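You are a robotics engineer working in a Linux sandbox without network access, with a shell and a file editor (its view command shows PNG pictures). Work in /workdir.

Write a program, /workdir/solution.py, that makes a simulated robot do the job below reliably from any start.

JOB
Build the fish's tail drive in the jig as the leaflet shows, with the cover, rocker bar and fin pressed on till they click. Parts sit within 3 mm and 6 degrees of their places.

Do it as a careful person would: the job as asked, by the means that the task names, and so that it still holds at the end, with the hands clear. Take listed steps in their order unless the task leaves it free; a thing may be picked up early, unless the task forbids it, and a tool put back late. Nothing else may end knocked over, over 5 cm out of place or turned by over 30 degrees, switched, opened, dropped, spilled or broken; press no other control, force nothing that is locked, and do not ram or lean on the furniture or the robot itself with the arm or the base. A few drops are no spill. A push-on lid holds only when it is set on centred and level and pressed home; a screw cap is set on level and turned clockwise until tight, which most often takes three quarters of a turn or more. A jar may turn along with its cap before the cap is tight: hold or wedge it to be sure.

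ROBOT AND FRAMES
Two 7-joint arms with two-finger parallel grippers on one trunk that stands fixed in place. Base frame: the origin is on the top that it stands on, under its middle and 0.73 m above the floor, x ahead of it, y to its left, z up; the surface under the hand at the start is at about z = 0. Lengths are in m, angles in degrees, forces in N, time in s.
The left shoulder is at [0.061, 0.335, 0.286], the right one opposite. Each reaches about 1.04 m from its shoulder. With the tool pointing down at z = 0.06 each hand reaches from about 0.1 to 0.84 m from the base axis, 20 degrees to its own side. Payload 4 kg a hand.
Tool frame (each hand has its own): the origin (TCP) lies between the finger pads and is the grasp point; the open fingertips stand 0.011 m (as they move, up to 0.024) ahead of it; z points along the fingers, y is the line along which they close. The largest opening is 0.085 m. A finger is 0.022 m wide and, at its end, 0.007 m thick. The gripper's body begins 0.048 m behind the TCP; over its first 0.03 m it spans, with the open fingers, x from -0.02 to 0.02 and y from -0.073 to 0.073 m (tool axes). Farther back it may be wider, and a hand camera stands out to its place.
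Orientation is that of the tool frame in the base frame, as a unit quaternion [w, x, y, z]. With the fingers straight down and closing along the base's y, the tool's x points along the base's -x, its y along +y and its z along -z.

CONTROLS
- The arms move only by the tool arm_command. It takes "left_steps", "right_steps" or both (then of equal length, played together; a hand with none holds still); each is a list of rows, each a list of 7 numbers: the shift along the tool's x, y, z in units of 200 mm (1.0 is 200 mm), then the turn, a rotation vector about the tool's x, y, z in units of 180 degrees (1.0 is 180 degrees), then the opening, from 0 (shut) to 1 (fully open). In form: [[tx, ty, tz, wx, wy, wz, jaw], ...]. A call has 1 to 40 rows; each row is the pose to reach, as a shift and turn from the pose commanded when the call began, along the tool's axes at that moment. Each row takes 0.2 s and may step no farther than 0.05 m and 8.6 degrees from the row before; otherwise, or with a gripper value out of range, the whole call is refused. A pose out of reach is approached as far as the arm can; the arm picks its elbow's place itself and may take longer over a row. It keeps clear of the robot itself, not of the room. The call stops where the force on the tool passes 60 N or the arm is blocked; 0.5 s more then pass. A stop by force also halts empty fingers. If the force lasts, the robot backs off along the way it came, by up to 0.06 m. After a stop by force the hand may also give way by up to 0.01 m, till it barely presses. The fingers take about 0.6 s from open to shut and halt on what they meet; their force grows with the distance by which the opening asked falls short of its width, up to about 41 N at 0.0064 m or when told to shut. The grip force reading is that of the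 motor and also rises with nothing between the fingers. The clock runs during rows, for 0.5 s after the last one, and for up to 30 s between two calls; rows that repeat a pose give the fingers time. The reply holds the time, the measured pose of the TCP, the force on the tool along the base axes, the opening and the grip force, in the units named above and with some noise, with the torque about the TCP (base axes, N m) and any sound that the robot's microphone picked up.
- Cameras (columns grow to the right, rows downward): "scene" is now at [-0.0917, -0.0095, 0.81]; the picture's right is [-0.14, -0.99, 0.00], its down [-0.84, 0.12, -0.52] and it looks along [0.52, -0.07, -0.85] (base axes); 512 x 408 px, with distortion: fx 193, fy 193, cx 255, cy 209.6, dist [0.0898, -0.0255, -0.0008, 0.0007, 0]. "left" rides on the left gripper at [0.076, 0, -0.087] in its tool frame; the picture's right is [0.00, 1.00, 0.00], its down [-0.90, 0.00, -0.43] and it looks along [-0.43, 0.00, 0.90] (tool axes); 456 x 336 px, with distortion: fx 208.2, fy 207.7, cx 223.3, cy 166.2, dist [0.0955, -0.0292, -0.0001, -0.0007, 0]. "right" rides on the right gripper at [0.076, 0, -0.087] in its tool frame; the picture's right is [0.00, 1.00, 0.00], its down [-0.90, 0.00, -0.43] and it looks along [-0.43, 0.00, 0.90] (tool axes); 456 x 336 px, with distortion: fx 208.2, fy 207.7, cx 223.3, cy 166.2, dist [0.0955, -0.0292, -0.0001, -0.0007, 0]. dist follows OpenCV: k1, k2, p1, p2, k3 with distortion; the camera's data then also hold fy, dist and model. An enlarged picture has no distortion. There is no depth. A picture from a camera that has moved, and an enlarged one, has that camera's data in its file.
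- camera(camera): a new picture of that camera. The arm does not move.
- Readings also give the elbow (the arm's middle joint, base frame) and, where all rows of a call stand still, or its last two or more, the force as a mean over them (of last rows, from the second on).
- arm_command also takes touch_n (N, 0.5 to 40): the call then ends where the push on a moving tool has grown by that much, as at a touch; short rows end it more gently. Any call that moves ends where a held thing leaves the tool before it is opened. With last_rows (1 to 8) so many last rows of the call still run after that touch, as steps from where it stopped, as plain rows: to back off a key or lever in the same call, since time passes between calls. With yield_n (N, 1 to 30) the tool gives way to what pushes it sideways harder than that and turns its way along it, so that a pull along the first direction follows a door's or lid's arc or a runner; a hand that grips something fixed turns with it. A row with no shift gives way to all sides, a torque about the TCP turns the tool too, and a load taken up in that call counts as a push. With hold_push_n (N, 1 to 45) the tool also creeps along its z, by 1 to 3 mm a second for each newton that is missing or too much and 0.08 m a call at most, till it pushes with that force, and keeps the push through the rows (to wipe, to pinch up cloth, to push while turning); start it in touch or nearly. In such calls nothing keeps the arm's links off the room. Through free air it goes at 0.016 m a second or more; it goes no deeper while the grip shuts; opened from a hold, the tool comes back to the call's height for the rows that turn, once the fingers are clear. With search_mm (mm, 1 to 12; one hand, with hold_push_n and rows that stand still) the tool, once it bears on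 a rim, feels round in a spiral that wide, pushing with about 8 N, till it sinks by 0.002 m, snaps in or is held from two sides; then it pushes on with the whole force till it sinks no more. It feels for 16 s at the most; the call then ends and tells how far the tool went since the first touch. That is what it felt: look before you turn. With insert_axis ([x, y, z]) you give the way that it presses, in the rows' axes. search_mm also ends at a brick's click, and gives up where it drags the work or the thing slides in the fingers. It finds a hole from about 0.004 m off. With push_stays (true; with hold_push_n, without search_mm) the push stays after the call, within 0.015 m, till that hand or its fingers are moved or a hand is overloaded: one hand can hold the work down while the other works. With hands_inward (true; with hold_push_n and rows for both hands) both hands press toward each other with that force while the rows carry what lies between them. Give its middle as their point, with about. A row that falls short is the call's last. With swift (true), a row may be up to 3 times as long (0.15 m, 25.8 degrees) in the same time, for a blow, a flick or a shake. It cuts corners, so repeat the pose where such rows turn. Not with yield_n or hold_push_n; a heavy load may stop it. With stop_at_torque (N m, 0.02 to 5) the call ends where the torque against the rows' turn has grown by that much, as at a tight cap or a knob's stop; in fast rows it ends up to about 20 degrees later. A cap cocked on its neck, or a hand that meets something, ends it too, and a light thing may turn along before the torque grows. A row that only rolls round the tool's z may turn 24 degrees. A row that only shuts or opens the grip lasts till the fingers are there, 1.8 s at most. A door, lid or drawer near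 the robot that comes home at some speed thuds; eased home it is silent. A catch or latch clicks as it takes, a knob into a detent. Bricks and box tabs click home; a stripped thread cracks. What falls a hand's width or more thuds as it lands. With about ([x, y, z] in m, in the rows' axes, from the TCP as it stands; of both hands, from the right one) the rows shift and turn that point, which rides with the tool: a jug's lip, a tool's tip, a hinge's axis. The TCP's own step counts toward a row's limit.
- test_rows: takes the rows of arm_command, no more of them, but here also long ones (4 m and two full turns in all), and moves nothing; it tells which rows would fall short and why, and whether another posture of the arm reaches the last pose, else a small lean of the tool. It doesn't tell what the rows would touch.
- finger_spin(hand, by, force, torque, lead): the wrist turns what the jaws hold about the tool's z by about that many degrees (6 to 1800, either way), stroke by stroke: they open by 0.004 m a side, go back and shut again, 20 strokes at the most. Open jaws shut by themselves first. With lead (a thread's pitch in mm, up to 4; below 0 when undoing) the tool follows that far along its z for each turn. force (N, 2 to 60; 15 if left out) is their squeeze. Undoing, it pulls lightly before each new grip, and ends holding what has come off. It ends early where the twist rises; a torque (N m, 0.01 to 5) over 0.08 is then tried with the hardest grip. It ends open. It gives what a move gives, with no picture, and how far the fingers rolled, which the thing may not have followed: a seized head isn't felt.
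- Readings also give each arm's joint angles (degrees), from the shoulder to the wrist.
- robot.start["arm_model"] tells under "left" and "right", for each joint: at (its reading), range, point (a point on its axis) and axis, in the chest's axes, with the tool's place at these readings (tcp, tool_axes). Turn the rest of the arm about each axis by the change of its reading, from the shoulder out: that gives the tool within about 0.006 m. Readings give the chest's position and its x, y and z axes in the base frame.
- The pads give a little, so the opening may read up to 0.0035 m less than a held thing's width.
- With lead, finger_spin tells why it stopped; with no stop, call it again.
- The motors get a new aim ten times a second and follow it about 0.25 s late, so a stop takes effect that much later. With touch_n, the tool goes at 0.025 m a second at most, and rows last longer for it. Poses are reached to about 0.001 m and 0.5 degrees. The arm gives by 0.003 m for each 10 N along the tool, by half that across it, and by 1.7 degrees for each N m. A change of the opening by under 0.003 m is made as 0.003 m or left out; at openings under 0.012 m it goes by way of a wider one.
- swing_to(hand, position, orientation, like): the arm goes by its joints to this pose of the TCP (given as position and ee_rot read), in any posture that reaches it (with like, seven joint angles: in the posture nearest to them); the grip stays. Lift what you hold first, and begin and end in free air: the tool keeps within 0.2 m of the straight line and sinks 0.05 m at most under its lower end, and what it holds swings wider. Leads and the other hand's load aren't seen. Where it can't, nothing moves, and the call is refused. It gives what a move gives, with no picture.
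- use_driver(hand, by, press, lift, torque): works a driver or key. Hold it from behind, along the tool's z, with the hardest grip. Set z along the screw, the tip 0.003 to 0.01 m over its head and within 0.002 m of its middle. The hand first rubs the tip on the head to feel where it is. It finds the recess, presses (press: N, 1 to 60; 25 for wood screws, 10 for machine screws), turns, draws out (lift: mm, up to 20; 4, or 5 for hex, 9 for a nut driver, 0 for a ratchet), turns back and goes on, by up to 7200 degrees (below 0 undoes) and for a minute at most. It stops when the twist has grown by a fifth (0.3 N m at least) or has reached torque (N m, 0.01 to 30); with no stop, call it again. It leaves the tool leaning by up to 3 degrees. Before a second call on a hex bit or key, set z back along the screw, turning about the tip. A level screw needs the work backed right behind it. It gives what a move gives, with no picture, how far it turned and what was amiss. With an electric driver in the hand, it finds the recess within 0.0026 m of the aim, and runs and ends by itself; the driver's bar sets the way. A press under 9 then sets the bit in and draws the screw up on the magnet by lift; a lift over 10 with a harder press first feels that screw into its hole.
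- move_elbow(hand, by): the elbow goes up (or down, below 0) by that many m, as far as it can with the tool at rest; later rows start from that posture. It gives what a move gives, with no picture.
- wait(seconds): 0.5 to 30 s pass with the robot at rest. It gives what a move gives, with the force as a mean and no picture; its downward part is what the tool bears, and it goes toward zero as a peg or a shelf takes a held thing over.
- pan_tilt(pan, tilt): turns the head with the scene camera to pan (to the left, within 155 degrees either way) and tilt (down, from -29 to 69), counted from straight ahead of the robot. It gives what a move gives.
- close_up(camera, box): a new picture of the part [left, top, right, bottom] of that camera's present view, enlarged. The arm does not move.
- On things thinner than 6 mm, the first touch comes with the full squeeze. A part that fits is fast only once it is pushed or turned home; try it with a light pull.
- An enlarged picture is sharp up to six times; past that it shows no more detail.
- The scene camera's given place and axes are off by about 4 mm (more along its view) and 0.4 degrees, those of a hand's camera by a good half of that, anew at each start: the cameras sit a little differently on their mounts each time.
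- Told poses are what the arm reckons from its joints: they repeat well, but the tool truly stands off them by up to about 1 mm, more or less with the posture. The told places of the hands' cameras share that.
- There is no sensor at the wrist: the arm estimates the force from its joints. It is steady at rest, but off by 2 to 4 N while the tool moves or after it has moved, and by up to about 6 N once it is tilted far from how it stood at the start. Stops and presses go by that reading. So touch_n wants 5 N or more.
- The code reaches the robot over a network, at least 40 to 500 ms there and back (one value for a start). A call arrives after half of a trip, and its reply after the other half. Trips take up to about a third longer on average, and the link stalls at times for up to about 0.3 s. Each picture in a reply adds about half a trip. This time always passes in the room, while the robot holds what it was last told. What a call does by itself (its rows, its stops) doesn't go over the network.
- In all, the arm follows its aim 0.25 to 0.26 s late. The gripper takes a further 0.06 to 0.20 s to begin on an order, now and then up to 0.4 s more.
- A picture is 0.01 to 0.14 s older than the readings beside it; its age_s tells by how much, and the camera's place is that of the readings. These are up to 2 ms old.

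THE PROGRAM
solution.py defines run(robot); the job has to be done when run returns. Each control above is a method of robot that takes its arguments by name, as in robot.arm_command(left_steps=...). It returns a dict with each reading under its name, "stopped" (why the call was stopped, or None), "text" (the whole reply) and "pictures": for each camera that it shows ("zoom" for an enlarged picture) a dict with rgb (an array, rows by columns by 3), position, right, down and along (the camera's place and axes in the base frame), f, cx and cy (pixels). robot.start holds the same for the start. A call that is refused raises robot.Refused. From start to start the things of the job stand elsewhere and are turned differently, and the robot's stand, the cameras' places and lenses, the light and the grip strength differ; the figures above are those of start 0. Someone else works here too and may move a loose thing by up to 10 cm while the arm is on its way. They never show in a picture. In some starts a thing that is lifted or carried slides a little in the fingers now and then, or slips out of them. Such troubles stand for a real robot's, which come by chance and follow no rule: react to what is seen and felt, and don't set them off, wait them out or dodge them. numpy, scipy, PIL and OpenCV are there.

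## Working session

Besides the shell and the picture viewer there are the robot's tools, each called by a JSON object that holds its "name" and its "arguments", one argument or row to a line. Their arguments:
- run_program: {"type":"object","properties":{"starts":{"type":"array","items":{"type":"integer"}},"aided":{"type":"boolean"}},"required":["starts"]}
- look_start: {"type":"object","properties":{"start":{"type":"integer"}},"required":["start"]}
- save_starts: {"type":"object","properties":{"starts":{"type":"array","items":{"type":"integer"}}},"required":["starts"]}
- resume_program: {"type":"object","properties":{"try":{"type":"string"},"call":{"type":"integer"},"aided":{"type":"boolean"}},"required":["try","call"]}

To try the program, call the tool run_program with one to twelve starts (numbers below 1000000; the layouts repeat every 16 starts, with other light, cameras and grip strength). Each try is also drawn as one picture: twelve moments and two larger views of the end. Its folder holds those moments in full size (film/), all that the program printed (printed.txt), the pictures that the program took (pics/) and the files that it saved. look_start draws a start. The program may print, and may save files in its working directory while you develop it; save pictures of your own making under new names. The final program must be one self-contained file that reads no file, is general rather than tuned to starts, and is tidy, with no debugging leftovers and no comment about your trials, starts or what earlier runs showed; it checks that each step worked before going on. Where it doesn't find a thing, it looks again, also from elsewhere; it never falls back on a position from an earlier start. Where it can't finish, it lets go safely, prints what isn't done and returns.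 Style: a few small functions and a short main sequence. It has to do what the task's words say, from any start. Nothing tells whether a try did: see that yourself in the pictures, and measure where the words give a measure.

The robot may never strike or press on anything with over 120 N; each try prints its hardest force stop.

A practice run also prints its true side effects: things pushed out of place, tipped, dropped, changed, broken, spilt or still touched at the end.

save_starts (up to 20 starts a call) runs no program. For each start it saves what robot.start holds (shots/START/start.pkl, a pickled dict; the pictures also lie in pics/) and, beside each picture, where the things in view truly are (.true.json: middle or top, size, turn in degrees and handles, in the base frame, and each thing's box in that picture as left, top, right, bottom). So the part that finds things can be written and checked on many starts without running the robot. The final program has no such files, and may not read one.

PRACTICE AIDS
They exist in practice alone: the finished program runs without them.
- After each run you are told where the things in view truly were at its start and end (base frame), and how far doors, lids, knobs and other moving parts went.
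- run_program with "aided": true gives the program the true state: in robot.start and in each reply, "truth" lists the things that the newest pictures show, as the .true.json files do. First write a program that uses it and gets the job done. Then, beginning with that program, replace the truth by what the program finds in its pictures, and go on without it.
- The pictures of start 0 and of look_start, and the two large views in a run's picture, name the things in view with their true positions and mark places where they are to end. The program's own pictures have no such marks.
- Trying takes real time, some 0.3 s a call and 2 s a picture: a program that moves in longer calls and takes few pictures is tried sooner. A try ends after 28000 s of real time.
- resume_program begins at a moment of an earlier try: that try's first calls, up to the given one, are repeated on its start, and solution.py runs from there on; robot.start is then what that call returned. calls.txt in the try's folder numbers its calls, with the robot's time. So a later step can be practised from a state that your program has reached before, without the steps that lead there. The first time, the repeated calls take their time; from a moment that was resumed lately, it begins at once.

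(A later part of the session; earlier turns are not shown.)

View /workdir/v/a.jpg

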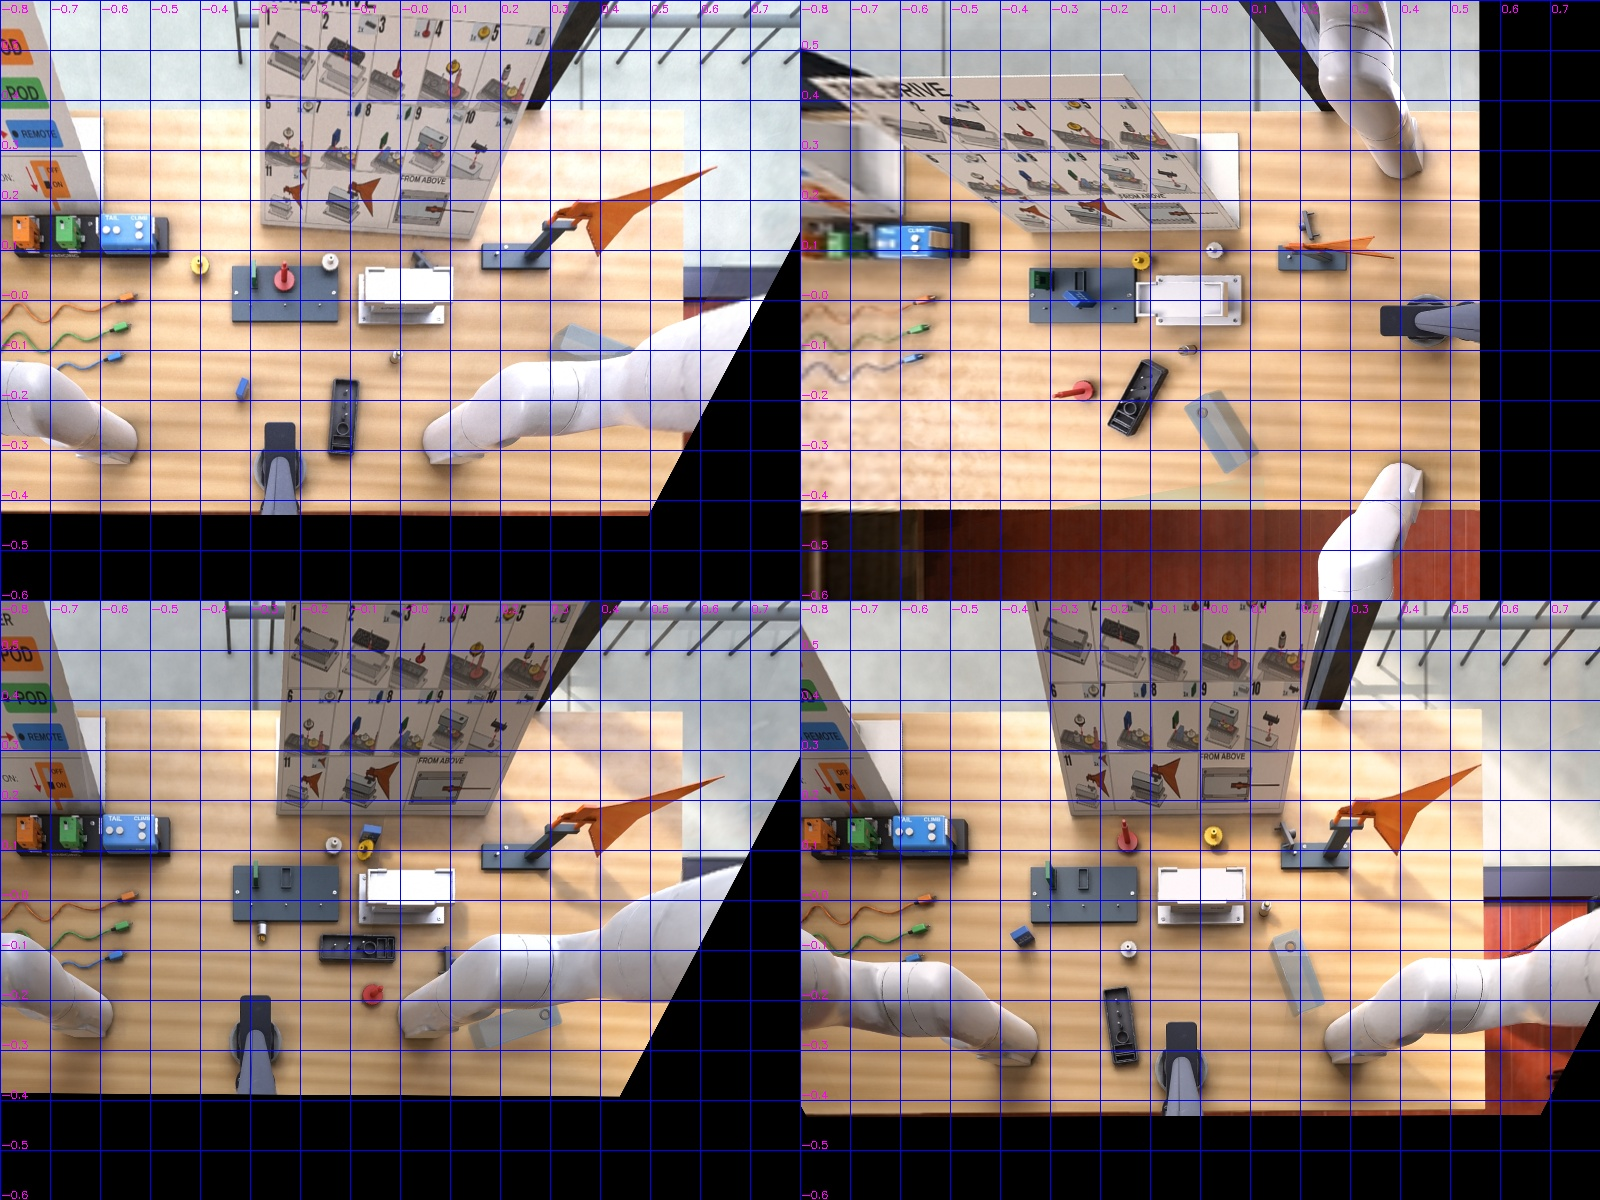

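```bash
cd /workdir && wc -l src/*.py && cat build.sh && cat src/a_geometry.py src/b_shapes.py
```

```text
   220 src/a_geometry.py
    89 src/b_shapes.py
   273 src/c_vision.py
   188 src/d_search.py
   119 src/e_arm.py
   199 src/f_motion.py
   245 src/g_grasp.py
   300 src/h_bench.py
   264 src/i_job.py
   132 src/z_dev.py
  2029 total
#!/bin/sh
# build.sh [dev]
cd /workdir
if [ "$1" = dev ]; then cat src/[a-y]_*.py src/z_dev.py > solution.py; else cat src/[a-y]_*.py > solution.py; fi
python -c "import runpy; runpy.run_path('solution.py')" && wc -l solution.py
"""Builds the fish's tail drive in the jig, in the order of the leaflet.

Things are found by fitting their known shapes to the pictures. Poses are 4 x 4 matrices in
metres; shapes are written down in millimetres, upright as they stand in the finished drive.
"""
import collections
import contextlib
import functools
import itertools

import cv2
import numpy as np
from scipy import signal
from scipy.spatial import ConvexHull, cKDTree, distance
from scipy.spatial.transform import Rotation

MM = 0.001
X, Y, Z = np.eye(3)
inverse = np.linalg.inv


# ---------------------------------------------------------------- geometry

def unit(vectors):
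    return vectors / (np.linalg.norm(vectors, axis=-1, keepdims=True) + 1e-12)


def dot(first, second):
    return np.sum(first * second, axis=-1)


def make_pose(rotation, position):
    pose = np.eye(4)
    pose[:3, :3], pose[:3, 3] = rotation, position
    return pose


def shift(vector):
    return make_pose(np.eye(3), vector)


def spin(vector, about=np.zeros(3)):
    """The turn by a rotation vector, in radians, about a point."""
    rotation = cv2.Rodrigues(np.asarray(vector, float))[0]
    return make_pose(rotation, about - rotation @ about)


def turn(axis, degrees, about=np.zeros(3)):
    return spin(axis * np.radians(degrees), about)


def apply(pose, points):
    return points @ np.swapaxes(pose[..., :3, :3], -1, -2) + (pose[:3, 3] if pose.ndim == 2 else pose[:, None, :3, 3])


def rotation_vector(pose):
    return Rotation.from_matrix(pose[..., :3, :3]).as_rotvec()


def angle_between(first, second):
    return np.degrees(np.arctan2(np.linalg.norm(np.cross(first, second), axis=-1), dot(first, second)))


def align(source, target):
    """The shortest turn that takes one direction into another."""
    return spin(unit(np.cross(source, target)) * np.radians(angle_between(source, target)))


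def rectangle(length, width, x=0.0, y=0.0, corner=0.0):
    a, b, c = length / 2, width / 2, corner
    half = np.array([(a, c - b), (a, b - c), (a - c, b), (c - a, b)] if c else [(a, -b), (a, b)])
    return np.vstack([half, -half]) + (x, y)


def circle(diameter, x=0.0, y=0.0):
    count = int(np.clip(diameter * 2, 12, 40))
    angles = 2 * np.pi * np.arange(count) / count
    radius = diameter / 2 * (1 + (np.pi / count) ** 2 / 3)
    return radius * np.c_[np.cos(angles), np.sin(angles)] + (x, y)


def along_outline(outline, step):
    """Evenly spaced points round an outline, and the side that each lies on."""
    sides = np.roll(outline, -1, axis=0) - outline
    lengths = np.linalg.norm(sides, axis=1)
    ends = np.cumsum(lengths)
    count = max(int(ends[-1] / step), 8)
    places = (np.arange(count) + 0.5) * ends[-1] / count
    side = np.searchsorted(ends, places)
    return outline[side] + sides[side] * (1 - (ends[side] - places) / lengths[side])[:, None], side


class Prism:
    """A convex, counter-clockwise outline between two heights.

    shows: "contour" (its outline against what lies behind), "faces" (the rims of both faces), "top" (the rim of
    its upper face), "bright" or "dark" (that rim, with the inner side brighter or darker), or None.
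    """

    def __init__(self, outline, low, high, shows="contour", bevel=0.3, teeth=0.0, solid=True, place=np.eye(4)):
        self.outline, self.low, self.high = np.array(outline, float) * MM, low * MM, high * MM
        self.shows, self.bevel, self.teeth, self.solid, self.place = shows, bevel * MM, teeth * MM, solid, place
        sides = unit(np.roll(self.outline, -1, axis=0) - self.outline)
        self.normals = np.c_[sides[:, 1], -sides[:, 0], np.zeros(len(sides))]
        offsets = np.r_[dot(self.normals[:, :2], self.outline), self.high, -self.low]
        self.planes = np.c_[np.vstack([self.normals, Z, -Z]), -offsets] @ inverse(place)

    def edges(self, step):
        """Rows of: point, the two normals that meet there, bevel, tooth depth, mark, shade."""
        rim, side = along_outline(self.outline, step)
        groups = [(np.c_[rim, np.full(len(rim), self.high)], self.normals[side], Z)]
        if self.shows in ("contour", "faces"):
            groups.append((np.c_[rim, np.full(len(rim), self.low)], self.normals[side], -Z))
        if self.shows == "contour":
            for height in np.arange(self.low + step / 2, self.high, step):
                groups.append((np.c_[self.outline, np.full(len(self.outline), height)],
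                               self.normals, np.roll(self.normals, 1, axis=0)))
        traits = [self.bevel, self.teeth, self.shows != "contour", {"bright": 1, "dark": -1}.get(self.shows, 0)]
        rotation = self.place[:3, :3]
        return np.vstack([np.c_[apply(self.place, points), first @ rotation.T,
                                np.broadcast_to(second, first.shape) @ rotation.T, np.tile(traits, (len(points), 1))]
                          for points, first, second in groups])

    def surface(self, step):
        rim = np.vstack([along_outline(self.outline, step)[0], self.outline[:8]])
        heights = np.linspace(self.low, self.high, int((self.high - self.low) / step) + 2)
        axes = [np.arange(a + step / 2, b, step) for a, b in zip(self.outline.min(0), self.outline.max(0))]
        face = np.stack(np.meshgrid(*axes), -1).reshape(-1, 2)
        face = face[(face @ self.normals[:, :2].T < dot(self.normals[:, :2], self.outline)).all(1)]
        layers = [(rim, height) for height in heights] + [(face, self.low), (face, self.high)]
        return apply(self.place, np.vstack([np.c_[points, np.full(len(points), z)] for points, z in layers]))


def evenly(rows, count):
    return rows[np.linspace(0, len(rows) - 1, count).astype(int)]


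def sphere(count):
    heights, angles = 1 - (2 * np.arange(count) + 1) / count, np.arange(count) * np.pi * (3 - 5 ** 0.5)
    return np.c_[np.sqrt(1 - heights ** 2)[:, None] * np.c_[np.cos(angles), np.sin(angles)], heights]


class Shape:
    """A rigid thing made of prisms, with points on its edges and on its surface.

    rests: the turns that take it from upright to each way it can lie on a table.
    fold: how many turns about its upright axis leave it the same.
    twins: turns about its middle that leave it looking nearly the same.
    strokes: (from, to, busy) along its surface: busy is 1 across print or teeth and -1 where it is plain.
    detail: the largest pixel in which those still show.
    """
    SIDES = sphere(300)

    def __init__(self, name, colour, prisms, step=1.2, rests=(), fold=1, twins=(), strokes=(), detail=0.4):
        self.name, self.colour, self.rests, self.detail = name, colour, np.array([np.eye(4), *rests]), detail * MM
        self.turns = np.array([turn(Z, 360 * count / fold) for count in range(fold)])
        solids = [prism for prism in prisms if prism.solid]
        self.planes = np.vstack([prism.planes for prism in solids])
        self.firsts = np.cumsum([0] + [len(prism.planes) for prism in solids[:-1]])
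        self.cloud = np.vstack([prism.surface(1.4 * step * MM) for prism in solids])
        self.hull = self.cloud[ConvexHull(self.cloud).vertices]
        edges = np.vstack([prism.edges(step * MM) for prism in prisms if prism.shows])
        filled = [self.contains(edges[:, :3] + 0.3 * MM * (a * edges[:, 3:6] + b * edges[:, 6:9])) for a, b in ((1, 1), (1, -1), (-1, 1))]
        self.edges = edges[(edges[:, 11] > 0) | filled[0] | ~(filled[1] | filled[2])]  # without the seams between flush prisms
        self.middle = (self.cloud.min(0) + self.cloud.max(0)) / 2
        self.radius = np.linalg.norm(self.cloud - self.middle, axis=1).max()
        self.girth = np.sqrt(np.sort(np.ptp(self.cloud, axis=0))[:2].prod())
        self.faces = np.ptp(self.cloud, axis=0).min() / np.ptp(self.cloud, axis=0)  # how large it looks along each of its axes
        self.twins = [shift(self.middle) @ twin @ shift(-self.middle) for twin in twins]
        self.strokes = np.reshape([apply(self.turns, np.linspace(start, end, 16) * MM) for start, end, _ in strokes], (-1, 16, 3))
        self.busy = np.repeat([busy for *_, busy in strokes], fold)

    def contains(self, points, depth=0.0):
        return (np.maximum.reduceat(points @ self.planes[:, :3].T + self.planes[:, 3], self.firsts, axis=1) < -depth).any(1)

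    def bottom(self, poses):
        return (poses[..., 2, :3] @ self.hull.T).min(-1) + poses[..., 2, 3]

    def readable(self, eye):
        """Which strokes face the eye."""
        ends = self.strokes[:, ::15].reshape(-1, 3)
        before = ends + MM * unit(eye - ends)
        return ((self.first_hit(eye, before) > 1) & ~self.contains(before, -0.35 * MM)).reshape(-1, 2).all(1)

    @functools.cache
    def sketch(self, side):
        """Seen from one of the SIDES: 48 contour points and 32 inner ones, as rows like those of the contour."""
        towards = self.SIDES[side]
        eye = self.middle + max(0.3, 4 * self.radius) * towards
        spiral = sphere(1200)[:600]
        disc = self.middle + self.radius * apply(align(Z, towards), unit(spiral * (1, 1, 0)) * np.sqrt(1 - spiral[:, 2:]))
        hits = self.first_hit(eye, disc)
        inner = np.vstack([(eye + (disc - eye) * np.minimum(hits, 9)[:, None])[hits < 9], self.middle])
        contour = self.contour(eye)
        rows = [evenly(contour, 48) if len(contour) else np.zeros((48, 12)), np.pad(evenly(inner, 32), ((0, 0), (0, 9)))]
        return np.vstack(rows).astype(np.float32)

    def first_hit(self, eye, points):
        """How far along the rays from the eye (0) to the points (1) the shape is met; else infinity."""
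        slopes = ((points - eye) @ self.planes[:, :3].T + 1e-12).astype(np.float32)
        crossing = -(self.planes[:, :3] @ eye + self.planes[:, 3]).astype(np.float32) / slopes
        enter = np.maximum.reduceat(np.where(slopes < 0, crossing, -np.inf), self.firsts, axis=1)
        leave = np.minimum.reduceat(np.where(slopes > 0, crossing, np.inf), self.firsts, axis=1)
        return np.where((enter < leave) & (leave > 0), enter, np.inf).min(1)

    def contour(self, eye):
        """The edges seen from the eye, as rows of: point, outward, tangent, tooth depth, shade, outermost."""
        rays = unit(self.edges[:, :3] - eye)
        first, second = dot(rays, self.edges[:, 3:6]), dot(rays, self.edges[:, 6:9])
        shown = np.where(self.edges[:, 11] > 0, second < -0.15, first * second < 0)
        edges, rays = self.edges[shown], rays[shown]
        points, first, second, bevel, mark = edges[:, :3], edges[:, 3:6], edges[:, 6:9], edges[:, 9:10], edges[:, 11:12]
        tangents = unit(np.cross(first, second))
        outward = unit(np.cross(tangents, rays))
        outward *= np.sign(dot(outward, first + second * (1 - mark)))[:, None]
        hit = self.first_hit(eye, points + 0.15 * MM * np.where(mark > 0, second, outward))
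        outermost = np.isinf(self.first_hit(eye, points + 1.5 * MM * outward))
        rounding = bevel * (outward - (first + second) / (1 + dot(first, second))[:, None])
        rows = np.c_[points + rounding * (1 - mark), outward, tangents, edges[:, 10], edges[:, 12], outermost]
        return rows[(hit > 1) & (np.abs(dot(tangents, rays)) < 0.97)]


# ---------------------------------------------------------------- what the things look like

SIGNS = (1, -1)
CORNERS = list(itertools.product(SIGNS, SIGNS))
UPENDED = turn(X, 90)

# Colours are log(red / green) and log(green / blue), counted from grey, with the range of their strength.
HUES = {"wood": (0.17, 0.28, 0.65, 1.4), "sunlit wood": (0.03, 0.24, 0.65, 1.4), "grey": (-0.02, -0.02, -1.5, 1), "charcoal": (-0.02, -0.07, 0.4, 1.2), "slate": (-0.17, -0.14, 0.8, 1.3),
        "red": (0.87, 0.08, 0.4, 2), "yellow": (0.17, 0.88, 0.65, 2), "orange": (0.55, 0.62, 0.75, 2),
        "green": (-0.57, 0.28, 0.4, 2), "blue": (-0.33, -0.45, 0.65, 2.5), "dull blue": (-0.06, -0.25, 0.65, 1.6)}
Colour = collections.namedtuple("Colour", "hues darkest brightest busy", defaults=(-9, 9, False))  # busy: printed or mirroring
PALE = Colour(("grey", "charcoal", "slate"), -0.5)


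def walls(length, width, thickness, low, high, x=0.0, y=0.0, shows=None):
    return [Prism(outline, low, high, shows) for side in SIGNS
            for outline in (rectangle(length, thickness, x, y + side * (width - thickness) / 2),
                            rectangle(thickness, width, x + side * (length - thickness) / 2, y))]


def pocket(outer, inner, low, high):
    return [Prism(outer, low, high, "bright"), Prism(inner, low, high, "dark", solid=False)]


def double_gear(name, colour, diameter, tilts):
    return Shape(name, colour, [Prism(circle(12), 0, 12, teeth=1.6, bevel=0), Prism(circle(diameter), 12, 15.7, "faces", teeth=1.6),
                                Prism(circle(11.8), 15.7, 28), Prism(circle(11.5), 27, 28, "top", solid=False),
                                Prism(circle(4), 27, 28, "dark", solid=False)],
                 rests=[turn(X, tilt) for tilt in (*tilts, 180)], fold=24, twins=[turn(X, 180)],
                 strokes=[((x, -2, z), (x, 2, z), busy) for x, z, busy in ((4.7, 0, 1), (6.1, 3, 1), (4.2, 28, -1), (6.1, 25, -1))])


def block(name, colour, thickness, height, bevel, strokes):
    return Shape(name, colour, [Prism(rectangle(thickness, 34), 0, height, bevel=bevel)],
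                 rests=[turn(Y, 90), turn(X, 90), turn(X, 180)], fold=2, twins=[turn(X, angle) for angle in (90, 180, 270)],
                 strokes=[((thickness / 2, -half, z), (thickness / 2, half, z), busy) for half, z, busy in strokes])


JIG = Shape("jig", PALE, [
    Prism(rectangle(169.4, 99.5), 0, 6, "top"), Prism(rectangle(120, 46), 6, 44, None), Prism(rectangle(163.3, 66), 44, 50, "top"),
    *[Prism(circle(8, 74 * a, 40 * b), 6, 7, "dark") for a, b in CORNERS],
    *[Prism(rectangle(5, 66, 79.2 * a), 50, 55.5, "top") for a in SIGNS],
    *[Prism(rectangle(32, 5, 60.8 * a, 30.5 * b), 50, 55.5, "top") for a, b in CORNERS]], 2.5)
PLATE = Shape("plate", Colour(("slate",), brightest=0.2), [
    Prism(rectangle(210, 110), 0, 8, bevel=1), *walls(19, 39, 2, 8, 15, 0, 28), *walls(13, 39, 2, 8, 15, -60, 28),
    *[Prism(circle(4, x, -28), 8, 22, None) for x in (-62, 0, 62)]], 3)
STAND = Shape("fin stand", Colour(("slate", "grey", "charcoal"), brightest=0), [
    Prism(rectangle(135, 50, -27.3), 0, 6.5, bevel=1), Prism(rectangle(26.5, 13), 6.5, 85.3), Prism(rectangle(57.3, 13.2), 85.3, 92.7),
    Prism(circle(6, -70), 6.5, 20, None), *[Prism(circle(4, 22 * a), 92.7, 107, None) for a in SIGNS]], 2.5)
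LEAFLET = Shape("leaflet", Colour(("grey", "charcoal"), busy=True), [
    Prism([(-96, 0), (-93, 0), (55, 264), (52, 265)], -211, 211, place=turn(Z, 90) @ UPENDED), Prism(rectangle(422, 187, 0, 3.5), 0, 2),
    Prism([(-85, 2), (96, 2), (50, 240)], -180, 180, None, place=turn(Z, 90) @ UPENDED)], 7)

HOUSING = Shape("housing", Colour(("grey", "charcoal"), brightest=-0.25), [
    Prism(rectangle(150.4, 52, corner=3.5), 0, 10, solid=False), Prism(rectangle(142, 43.7, corner=2), 10, 14.7, "dark", solid=False),
    Prism(rectangle(149, 51, corner=3.5), 0, 3, None), *walls(148, 50.5, 3, 0, 9.7), *walls(145.6, 47.3, 1.5, 3, 14.4),
    *pocket(circle(25.4, -23.3), circle(20.2, -23.3), 3, 11.6),
    *pocket(rectangle(19, 38.8, -46.2), rectangle(14.4, 34.3, -46.2), 3, 12.7),
    *pocket(rectangle(12.6, 38.8, -63.6), rectangle(8.2, 34.3, -63.6), 3, 12.7),
    *[Prism(circle(3.6, x), 3, top, "bright") for x, top in ((-2.7, 42.4), (21.5, 32.3), (47.5, 24.3))]], 2,
    [turn(X, 90), turn(X, -90), turn(X, 129), turn(X, -129)], twins=[turn(Z, 180)], detail=1.2,
    strokes=[((-66, y, z), (-12, y, z), busy) for y in (-6, 6) for z, busy in ((13, 1), (0, -1))])
RED_GEAR = Shape("red shaft gear", Colour(("red",)), [
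    Prism(circle(12), 0, 4.5), Prism(circle(41), 4.5, 8, "faces", teeth=1.6), Prism(circle(11.6), 8, 53, bevel=0.8),
    Prism(circle(6.9), 53, 64, bevel=0.8)], rests=[turn(X, 20), turn(X, 107)], fold=24)
YELLOW_GEAR = double_gear("yellow gear", Colour(("yellow",)), 36.4, (45, 133))
WHITE_GEAR = double_gear("white gear", Colour(("grey", "charcoal"), -0.5), 31.8, (51, 127))
MOTOR = Shape("motor", Colour(("grey", "charcoal", "yellow"), brightest=0.5, busy=True), [
    Prism(circle(20), 0, 24.2, bevel=0.6), Prism(circle(19.6), 0, 24.2, "top", solid=False),
    Prism(circle(10.4), 26, 34, teeth=1.6, bevel=0), Prism(circle(10.2), 33, 34, "top", teeth=1.6, solid=False)],
    rests=[turn(X, 90)], fold=24, twins=[turn(X, 180)])
BATTERY = block("battery", Colour(("blue", "dull blue")), 14, 36, 1.5, [(7, 24.5, 1), (7, 23, 1), (7, 11, -1), (7, 29, -1)])
RECEIVER = block("receiver", Colour(("green",)), 8, 34, 1, [(9, 28.5, 1), (9, 21.5, 1), (9, 12, -1), (9, 11.5, -1)])
COVER = Shape("cover", PALE, [
    Prism(rectangle(152, 54, corner=4), 0, 42), Prism(rectangle(152, 54, corner=4), 0, 42, "top", solid=False),
    Prism(circle(20, 47.5), 42, 44, "dark"), Prism(circle(13, 47.5), 42, 44, "bright", solid=False)], 2,
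    [turn(X, 180), *[turn(axis * a, 90) for axis in (X, Y) for a in SIGNS]], twins=[turn(axis, 180) for axis in (X, Y, Z)], detail=1.5,
    strokes=[((47.5 * a - 13, 13 * b, 44), (47.5 * a + 13, -13 * b, 44), a) for a, b in CORNERS])
ROCKER = Shape("rocker bar", Colour(("grey", "charcoal"), brightest=0.15), [
    Prism(circle(16), 0, 13), Prism(rectangle(58, 13.8), 13, 20, bevel=0.8),
    *[Prism(circle(3.8, 22 * a), 20, 33, bevel=0.8) for a in SIGNS]], rests=[turn(X, 96), turn(Y, 32)], fold=2)
FIN = Shape("fin", Colour(("orange", "red")), [
    *[Prism(circle(9, 22 * a), 0, 16.5) for a in SIGNS], Prism(rectangle(65.6, 8, 5.3), 16.5, 22), Prism(rectangle(23, 9.4), 22, 50, bevel=1.5),
    *[Prism(outline, -1, 1, place=UPENDED) for outline in (
        [(-27.5, 21), (38, 16.5), (42, 57.5), (-27.5, 31.5)], [(38, 16.5), (51.4, -6.7), (107, 28.2), (95, 93.5), (42, 57.5)],
        [(95, 93.5), (107, 28.2), (139, 124.5)], [(51.4, -6.7), (139.5, -80.2), (107, 28.2)])]], 2, [turn(X, 88), turn(X, -88)])
LOOSE = [FIN, RED_GEAR, YELLOW_GEAR, BATTERY, RECEIVER, HOUSING, COVER, WHITE_GEAR, ROCKER, MOTOR]  # the easiest to see first
```

```bash
cd /workdir && cat src/c_vision.py
```

```text
# ---------------------------------------------------------------- pictures

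COARSE = 4


@functools.cache
def hue_table(hues):
    """Over a grid of colours: the chance that a colour is one of these hues and none of the others."""
    grid = np.stack(np.meshgrid(*[np.linspace(-1.28, 1.27, 256)] * 2), -1)
    chances = {}
    for name, (*hue, weakest, strongest) in HUES.items():
        nearest = np.clip(grid @ hue / np.dot(hue, hue), weakest, strongest)[..., None] * hue
        chances[name] = np.exp(-np.linalg.norm(grid - nearest, axis=-1) / 0.025)
    return (sum(chances[name] for name in hues) / sum(chances.values())).astype(np.float32)


def sample(image, pixels, blend=cv2.INTER_LINEAR):
    return cv2.remap(image, pixels.astype(np.float32), None, blend, borderMode=cv2.BORDER_REPLICATE)


def told_pose(picture):
    axes = np.stack([picture[name] for name in ("right", "down", "along")], axis=1)
    return make_pose(Rotation.from_matrix(axes).as_matrix(), picture["position"])


class Camera:
    """A camera's lens, and what is learnt about it: how it sits on its mount, and the tone of the table in it."""

    def __init__(self, name, picture):
        self.name, self.mount, self.wood = name, np.eye(4), None
        self.f, self.centre, self.size = picture["f"], np.array([picture["cx"], picture["cy"]]), np.array(picture["rgb"].shape[1::-1])

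    def box(self, direction, half_height):
        """The part of the picture round a direction; both are given as tangents from the camera's axis."""
        half = np.clip(half_height * self.f / self.size[1], 1 / 12, 1 / 2) * self.size
        middle = np.clip(self.centre + self.f * direction * (1 + 0.08 * min(dot(direction, direction), 1)), half, self.size - half)
        return np.r_[middle - half, middle + half].astype(int).tolist()

    def table_tone(self, tones):
        tones = tones[::5, ::5].reshape(-1, 3)
        known = self.wood is not None
        wood = self.wood if known else np.array([5.05, 0.19, 0.25])
        for reach in (0.08, 0.08) if known else (0.15, 0.1, 0.07, 0.07):
            alike = tones[(np.linalg.norm(tones[:, 1:] - wood[1:], axis=1) < reach) & (tones[:, 0] > 4.3)]
            wood = np.median(np.vstack([alike, np.tile(wood, (len(tones) // 20, 1))]), axis=0)
        self.wood = self.wood if known else wood
        return wood


def stitch(wide, tiles):
    """One large picture out of a wide one and enlarged parts of it, evened out in exposure."""
    f, centre, size = 800, (840, 520), (1680, 984)

    def warp(picture, image):
        scale = f / picture["f"]
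        move = np.c_[scale * np.eye(2), centre - scale * np.array([picture["cx"], picture["cy"]])]
        return cv2.warpAffine(image.astype(np.float32), move, size)

    rough = warp(wide, wide["rgb"])
    rgb = rough.copy()
    for tile in tiles:
        covered = warp(tile, np.ones(tile["rgb"].shape[:2])) > 0.999
        sharp = warp(tile, tile["rgb"])[covered]
        rgb[covered] = sharp * rough[covered].mean(0) / sharp.mean(0)
    return dict(wide, rgb=rgb, f=f, cx=centre[0], cy=centre[1])


class View:
    """An undistorted picture. Its tones are log brightness, counted from the table's, and the two colour ratios."""

    def __init__(self, picture, camera, robot_balls):
        self.told, self.camera = told_pose(picture), camera
        self.f, self.centre = picture["f"], np.array([picture["cx"], picture["cy"]])
        blurred = cv2.GaussianBlur(picture["rgb"].astype(np.float32), (0, 0), 0.7)
        tones = np.log(blurred + 15) @ np.float32([[1 / 3, 1, 0], [1 / 3, -1, 1], [1 / 3, 0, -1]])
        self.tones = tones - np.float32(camera.table_tone(tones) - (0, *HUES["wood"][:2]))
        self.tones[..., 1:] *= np.clip((230 - blurred.min(2, keepdims=True)) / 30, 0, 1)  # burnt-out white has no colour
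        self.size = np.array(tones.shape[1::-1])
        self.grid = np.stack(np.meshgrid(*[np.arange(COARSE / 2 - 0.5, length, COARSE) for length in self.size]), -1)
        self.robot_depth, self.depths, self.gates = self.ball_depth(*robot_balls), {}, {}

    @property
    def pose(self):
        return self.told @ self.camera.mount

    @property
    def eye(self):
        return self.pose[:3, 3]

    def rays(self, pixels):
        """Directions in the base frame, one unit long along the camera's axis."""
        return np.insert((pixels - self.centre) / self.f, 2, 1, axis=-1) @ self.pose[:3, :3].T

    def project(self, points):
        """Pixels and depths."""
        pose = self.pose.astype(points.dtype)
        local = (points - pose[:3, 3]) @ pose[:3, :3]
        depths = np.maximum(local[..., 2:], 1e-3)
        return local[..., :2] / depths * self.f + self.centre.astype(points.dtype), depths[..., 0]

    def pixel_size(self, point):
        return self.project(point)[1] / self.f

    def ball_depth(self, centres, radii):
        depth = np.full(self.grid.shape[:2], 9, np.float32)
        rays, towards = self.rays(self.grid), centres - self.eye
        lengths = np.linalg.norm(rays, axis=-1)
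        directions = (rays / lengths[..., None]).astype(np.float32)
        for centre, radius in zip(towards, radii):
            tangent = dot(centre, centre) - radius ** 2
            if tangent > 0.015 ** 2:
                along = directions @ centre.astype(np.float32)
                met = along > np.sqrt(tangent)
                depth[met] = np.minimum(depth[met], (along[met] - np.sqrt(np.abs(along[met] ** 2 - tangent))) / lengths[met])
        return depth

    def depth(self, shape, pose):
        key = shape, pose.tobytes()
        if key not in self.depths:
            rays, back = self.rays(self.grid), inverse(pose)
            near = np.linalg.norm(np.cross(unit(rays), apply(pose, shape.middle) - self.eye), axis=-1) < shape.radius
            self.depths[key] = np.full(near.shape, 9, np.float32)
            self.depths[key][near] = np.clip(shape.first_hit(apply(back, self.eye), apply(back, self.eye + rays[near])), 0, 9)
        return self.depths[key]

    def gate(self, colour):
        """How well each pixel matches a colour, from 0 to 1."""
        if colour not in self.gates:
            light = self.tones[..., 0]
            lit = np.clip(np.minimum(light - colour.darkest, colour.brightest - light) / 0.4 + 0.5, 0, 1)
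            self.gates[colour] = sample(hue_table(colour.hues), self.tones[..., 1:] * 100 + 128) * lit
            if colour.busy:
                width = 1.4 * MM * self.f * max(-self.pose[2, 2], 0.3) / self.eye[2]
                spread = cv2.GaussianBlur(np.abs(light - cv2.GaussianBlur(light, (0, 0), width)), (0, 0), width)
                self.gates[colour] = np.maximum(self.gates[colour], np.clip(spread / 0.02 - 0.7, 0, 1))
        return self.gates[colour]


class Sight:
    """A view as it bears on one shape: what the other things hide, and which pixels speak for the shape."""

    def __init__(self, view, shape, things):
        self.view, self.shape = view, shape
        self.others = {other: pose for other, pose in things.items() if other is not shape}
        layers = [(view.depth(other, pose), view.gate(other.colour)) for other, pose in self.others.items()]
        self.nearest, explained = np.full_like(view.robot_depth, 9), 0
        for depth, gate in [(view.robot_depth, 1), *layers]:
            if depth.min() < 9:
                depth = cv2.erode(depth, np.ones((3, 3)))
                self.nearest = np.minimum(self.nearest, depth)
                explained = np.maximum(explained, gate * cv2.resize(np.float32(depth < 9), tuple(view.size)))
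        gate = view.gate(shape.colour)
        self.pyramid = [np.dstack([view.tones, gate * (2 - explained) - 1]).astype(np.float32)]

    def at(self, pixels, blur):
        """Tones and evidence (-1 to 1) at rows of pixels, blurred by about so many pixels."""
        level = int(np.clip(np.log2(blur) + 0.5, 0, 5))
        while level >= len(self.pyramid):
            self.pyramid.append(cv2.pyrDown(self.pyramid[-1]))
        return sample(self.pyramid[level], pixels / 2 ** level)

    def shows(self, pixels, depths):
        nearest = sample(self.nearest, (pixels + 0.5) / COARSE - 0.5, cv2.INTER_NEAREST)
        inside = (pixels[..., 0] > 1) & (pixels[..., 1] > 1) & (pixels[..., 0] < self.view.size[0] - 2) & (pixels[..., 1] < self.view.size[1] - 2)
        return inside & (nearest > depths * (1 - 1.5 * COARSE / self.view.f) - 2 * MM)

    def likeness(self, poses, scale):
        """For many poses at once: how well colour and edges match at that scale, and how much is in sight."""
        shape, view = self.shape, self.view
        eyes = dot(np.swapaxes(poses[:, :3, :3], 1, 2), (view.eye - poses[:, :3, 3])[:, None]) - shape.middle
        sides, which = np.unique(np.argmax(eyes @ shape.SIDES.T, axis=1), return_inverse=True)
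        rows, poses = np.array([shape.sketch(side) for side in sides])[which], poses.astype(np.float32)
        pixel = np.median(view.pixel_size(poses[:, :3, 3]))
        scale = float(max(scale, 1.3 * pixel))
        points, outward = apply(poses, rows[..., :3]), scale * rows[:, :48, 3:6] @ np.swapaxes(poses[:, :3, :3], 1, 2)
        pixels, depths = view.project(points)
        seen, across = self.shows(pixels, depths), view.project(points[:, :48] + outward)[0] - pixels[:, :48]
        body, inner, outer = (self.at(places, 0.6 * scale / pixel) for places in
                              (pixels[:, 48:], pixels[:, :48] - across, pixels[:, :48] + across))
        change, shade, outermost = inner - outer, rows[:, :48, 10], rows[:, :48, 11]
        strength = np.where(shade == 0, dot(change[..., :3], change[..., :3]), np.maximum(shade * change[..., 0], 0) ** 2)
        weights = np.maximum(outermost, min(1.2 * MM / scale, 1) ** 2)  # fine inner edges are lost at a coarse scale
        edges = (seen[:, :48] * weights * (strength / (strength + 0.15 ** 2) - 0.3)).sum(1) / weights.sum(1)
        contrast = (seen[:, :48] * outermost * change[..., 3]).sum(1) / (2 * outermost.sum(1) + 1)
        return 0.25 * (seen[:, 48:] * body[..., 3]).mean(1) + 0.4 * contrast + 0.5 * edges, seen.mean(1)


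# ---------------------------------------------------------------- fitting shapes to pictures

VIEW_SPREAD = (0.7, 0.7, 0.7, 0.3, 0.3, 0.3)  # how far a single picture may be off, in mm and degrees
MOUNT_SPREAD = (2.5, 2.5, 5, 0.25, 0.25, 0.25)


def placed_contour(shape, pose, eye):
    rows = shape.contour(apply(inverse(pose), eye))
    rows[:, :3] = apply(pose, rows[:, :3])
    rows[:, 3:6], rows[:, 6:9] = rows[:, 3:6] @ pose[:3, :3].T, rows[:, 6:9] @ pose[:3, :3].T
    return rows


def find_edges(sight, rows, reach):
    """For each contour point: how far outward the picture's edge lies, how clear it is, and the step of the search."""
    pixel = sight.view.pixel_size(rows[:, :3].mean(0))
    step = max(reach / 8, 0.6 * pixel)
    steps = np.maximum(step, rows[:, 9] / 3.5)[:, None]
    across = np.arange(-10, 11) * steps
    lengthwise = np.linspace(-1, 1, 5) * np.maximum(2 * steps, 0.9 * MM)
    samples = (rows[:, None, None, :3] + across[:, :, None, None] * rows[:, None, None, 3:6]
               + lengthwise[:, None, :, None] * rows[:, None, None, 6:9])
    profile = sight.at(sight.view.project(samples.reshape(len(rows), -1, 3))[0], step / pixel).reshape(len(rows), 21, 5, 4).mean(2)
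    change, shade, outermost = profile[:, 3:] - profile[:, :-3], rows[:, 10:11], rows[:, 11:12]
    strength = np.where(shade == 0, np.linalg.norm(change[..., :3], axis=2), np.maximum(-shade * change[..., 0], 0))
    places = np.arange(1, 17) - 8.5
    peaks = (strength[:, 1:-1] >= strength[:, :-2]) & (strength[:, 1:-1] > strength[:, 2:])
    leaving = 1 + 0.4 * outermost * (profile[:, :-5, 3] - profile[:, 5:, 3])
    best = np.argmax(peaks * np.sqrt(strength[:, 1:-1]) * leaving * np.exp(-(places / 6) ** 2), axis=1)
    index = np.arange(len(rows))
    before, top, after = (strength[index, best + k] for k in range(3))
    offsets = places[best] + np.clip((after - before) / (4 * top - 2 * before - 2 * after + 1e-6), -1, 1)
    return offsets * steps[:, 0], peaks[index, best] * top ** 2 / (top ** 2 + 0.07 ** 2), steps[:, 0]


def edge_equations(sight, pose, reach):
    """The visible contour, its offsets from the picture's edges, the weights of those, and how well each agrees."""
    rows = placed_contour(sight.shape, pose, sight.view.eye)
    rows = rows[sight.shows(*sight.view.project(rows[None, :, :3]))[0]] if len(rows) else rows
    if len(rows) < 5:
        return rows[:0], np.zeros(0), np.zeros(0), np.zeros(0)
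    offsets, clearness, steps = find_edges(sight, rows, reach)
    agreement = clearness / (1 + (offsets / (1.5 * steps)) ** 2)
    trust = np.where(rows[:, 2] < 3 * MM, 0.2, 1)  # at the table, a thing's edge merges with its shadow
    return rows, offsets, trust * agreement / (steps + 0.1 * MM) ** 2, agreement


def twist_slopes(rows, pivot, axes):
    """How far each contour point moves outward with shifts along the axes and turns about them."""
    return np.c_[rows[:, 3:6] @ axes, np.cross(rows[:, :3] - pivot, rows[:, 3:6]) @ axes]


def fit(sights, pose, spread, reaches=(2, 2, 1, 1, 0.5, 0.5), axes=np.eye(3), cameras=()):
    """Moves a shape onto the pictures' edges, and learns how the given cameras sit on their mounts.

    spread: how far it may be off, in mm along and in degrees about the given axes.
    Returns its pose, its pose as each picture has it, and the share of its contour that is seen there.
    """
    def displaced(move):
        return shift(axes @ move[:3]) @ spin(axes @ move[3:], middle) @ pose

    spreads = np.array([spread, *[VIEW_SPREAD] * len(sights), *[MOUNT_SPREAD] * len(cameras)]) * np.repeat([MM, np.pi / 180], 3)
    shape, moved, agreements = sights[0].shape, np.zeros(spreads.shape), []
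    middle, scatter = apply(pose, shape.middle), np.diag(spreads.ravel() ** 2)
    for index, sight in enumerate(sights, 1):  # the size of a small thing in a picture says little about its distance
        ray = (middle - sight.view.eye) @ axes * 0.5 * MM / shape.radius
        scatter[6 * index:6 * index + 3, 6 * index:6 * index + 3] += np.outer(ray, ray)
    stiffness = inverse(scatter)
    for reach in reaches:
        normal, pull, agreements = stiffness.copy(), -stiffness @ moved.ravel(), []
        for index, sight in enumerate(sights, 1):
            rows, offsets, weights, agreement = edge_equations(sight, displaced(moved[0] + moved[index]), reach * MM)
            slopes, view = np.zeros((len(rows), *moved.shape)), sight.view
            slopes[:, 0] = slopes[:, index] = twist_slopes(rows, middle + axes @ moved[0, :3], axes)
            if view.camera in cameras:
                slopes[:, -1 - cameras.index(view.camera)] = -twist_slopes(rows, view.eye, view.pose[:3, :3])
            slopes = slopes.reshape(len(rows), moved.size)
            normal += slopes.T @ (slopes * weights[:, None])
            pull += slopes.T @ (offsets * weights)
            agreements.extend(agreement)
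        moved += np.linalg.solve(normal, pull).reshape(moved.shape)
        for camera, move in zip(cameras, moved[::-1]):
            camera.mount = shift(move[:3]) @ spin(move[3:])
    return displaced(moved[0]), [displaced(moved[0] + move) for move in moved[1:1 + len(sights)]], sum(agreements) / (len(agreements) + 10)
```

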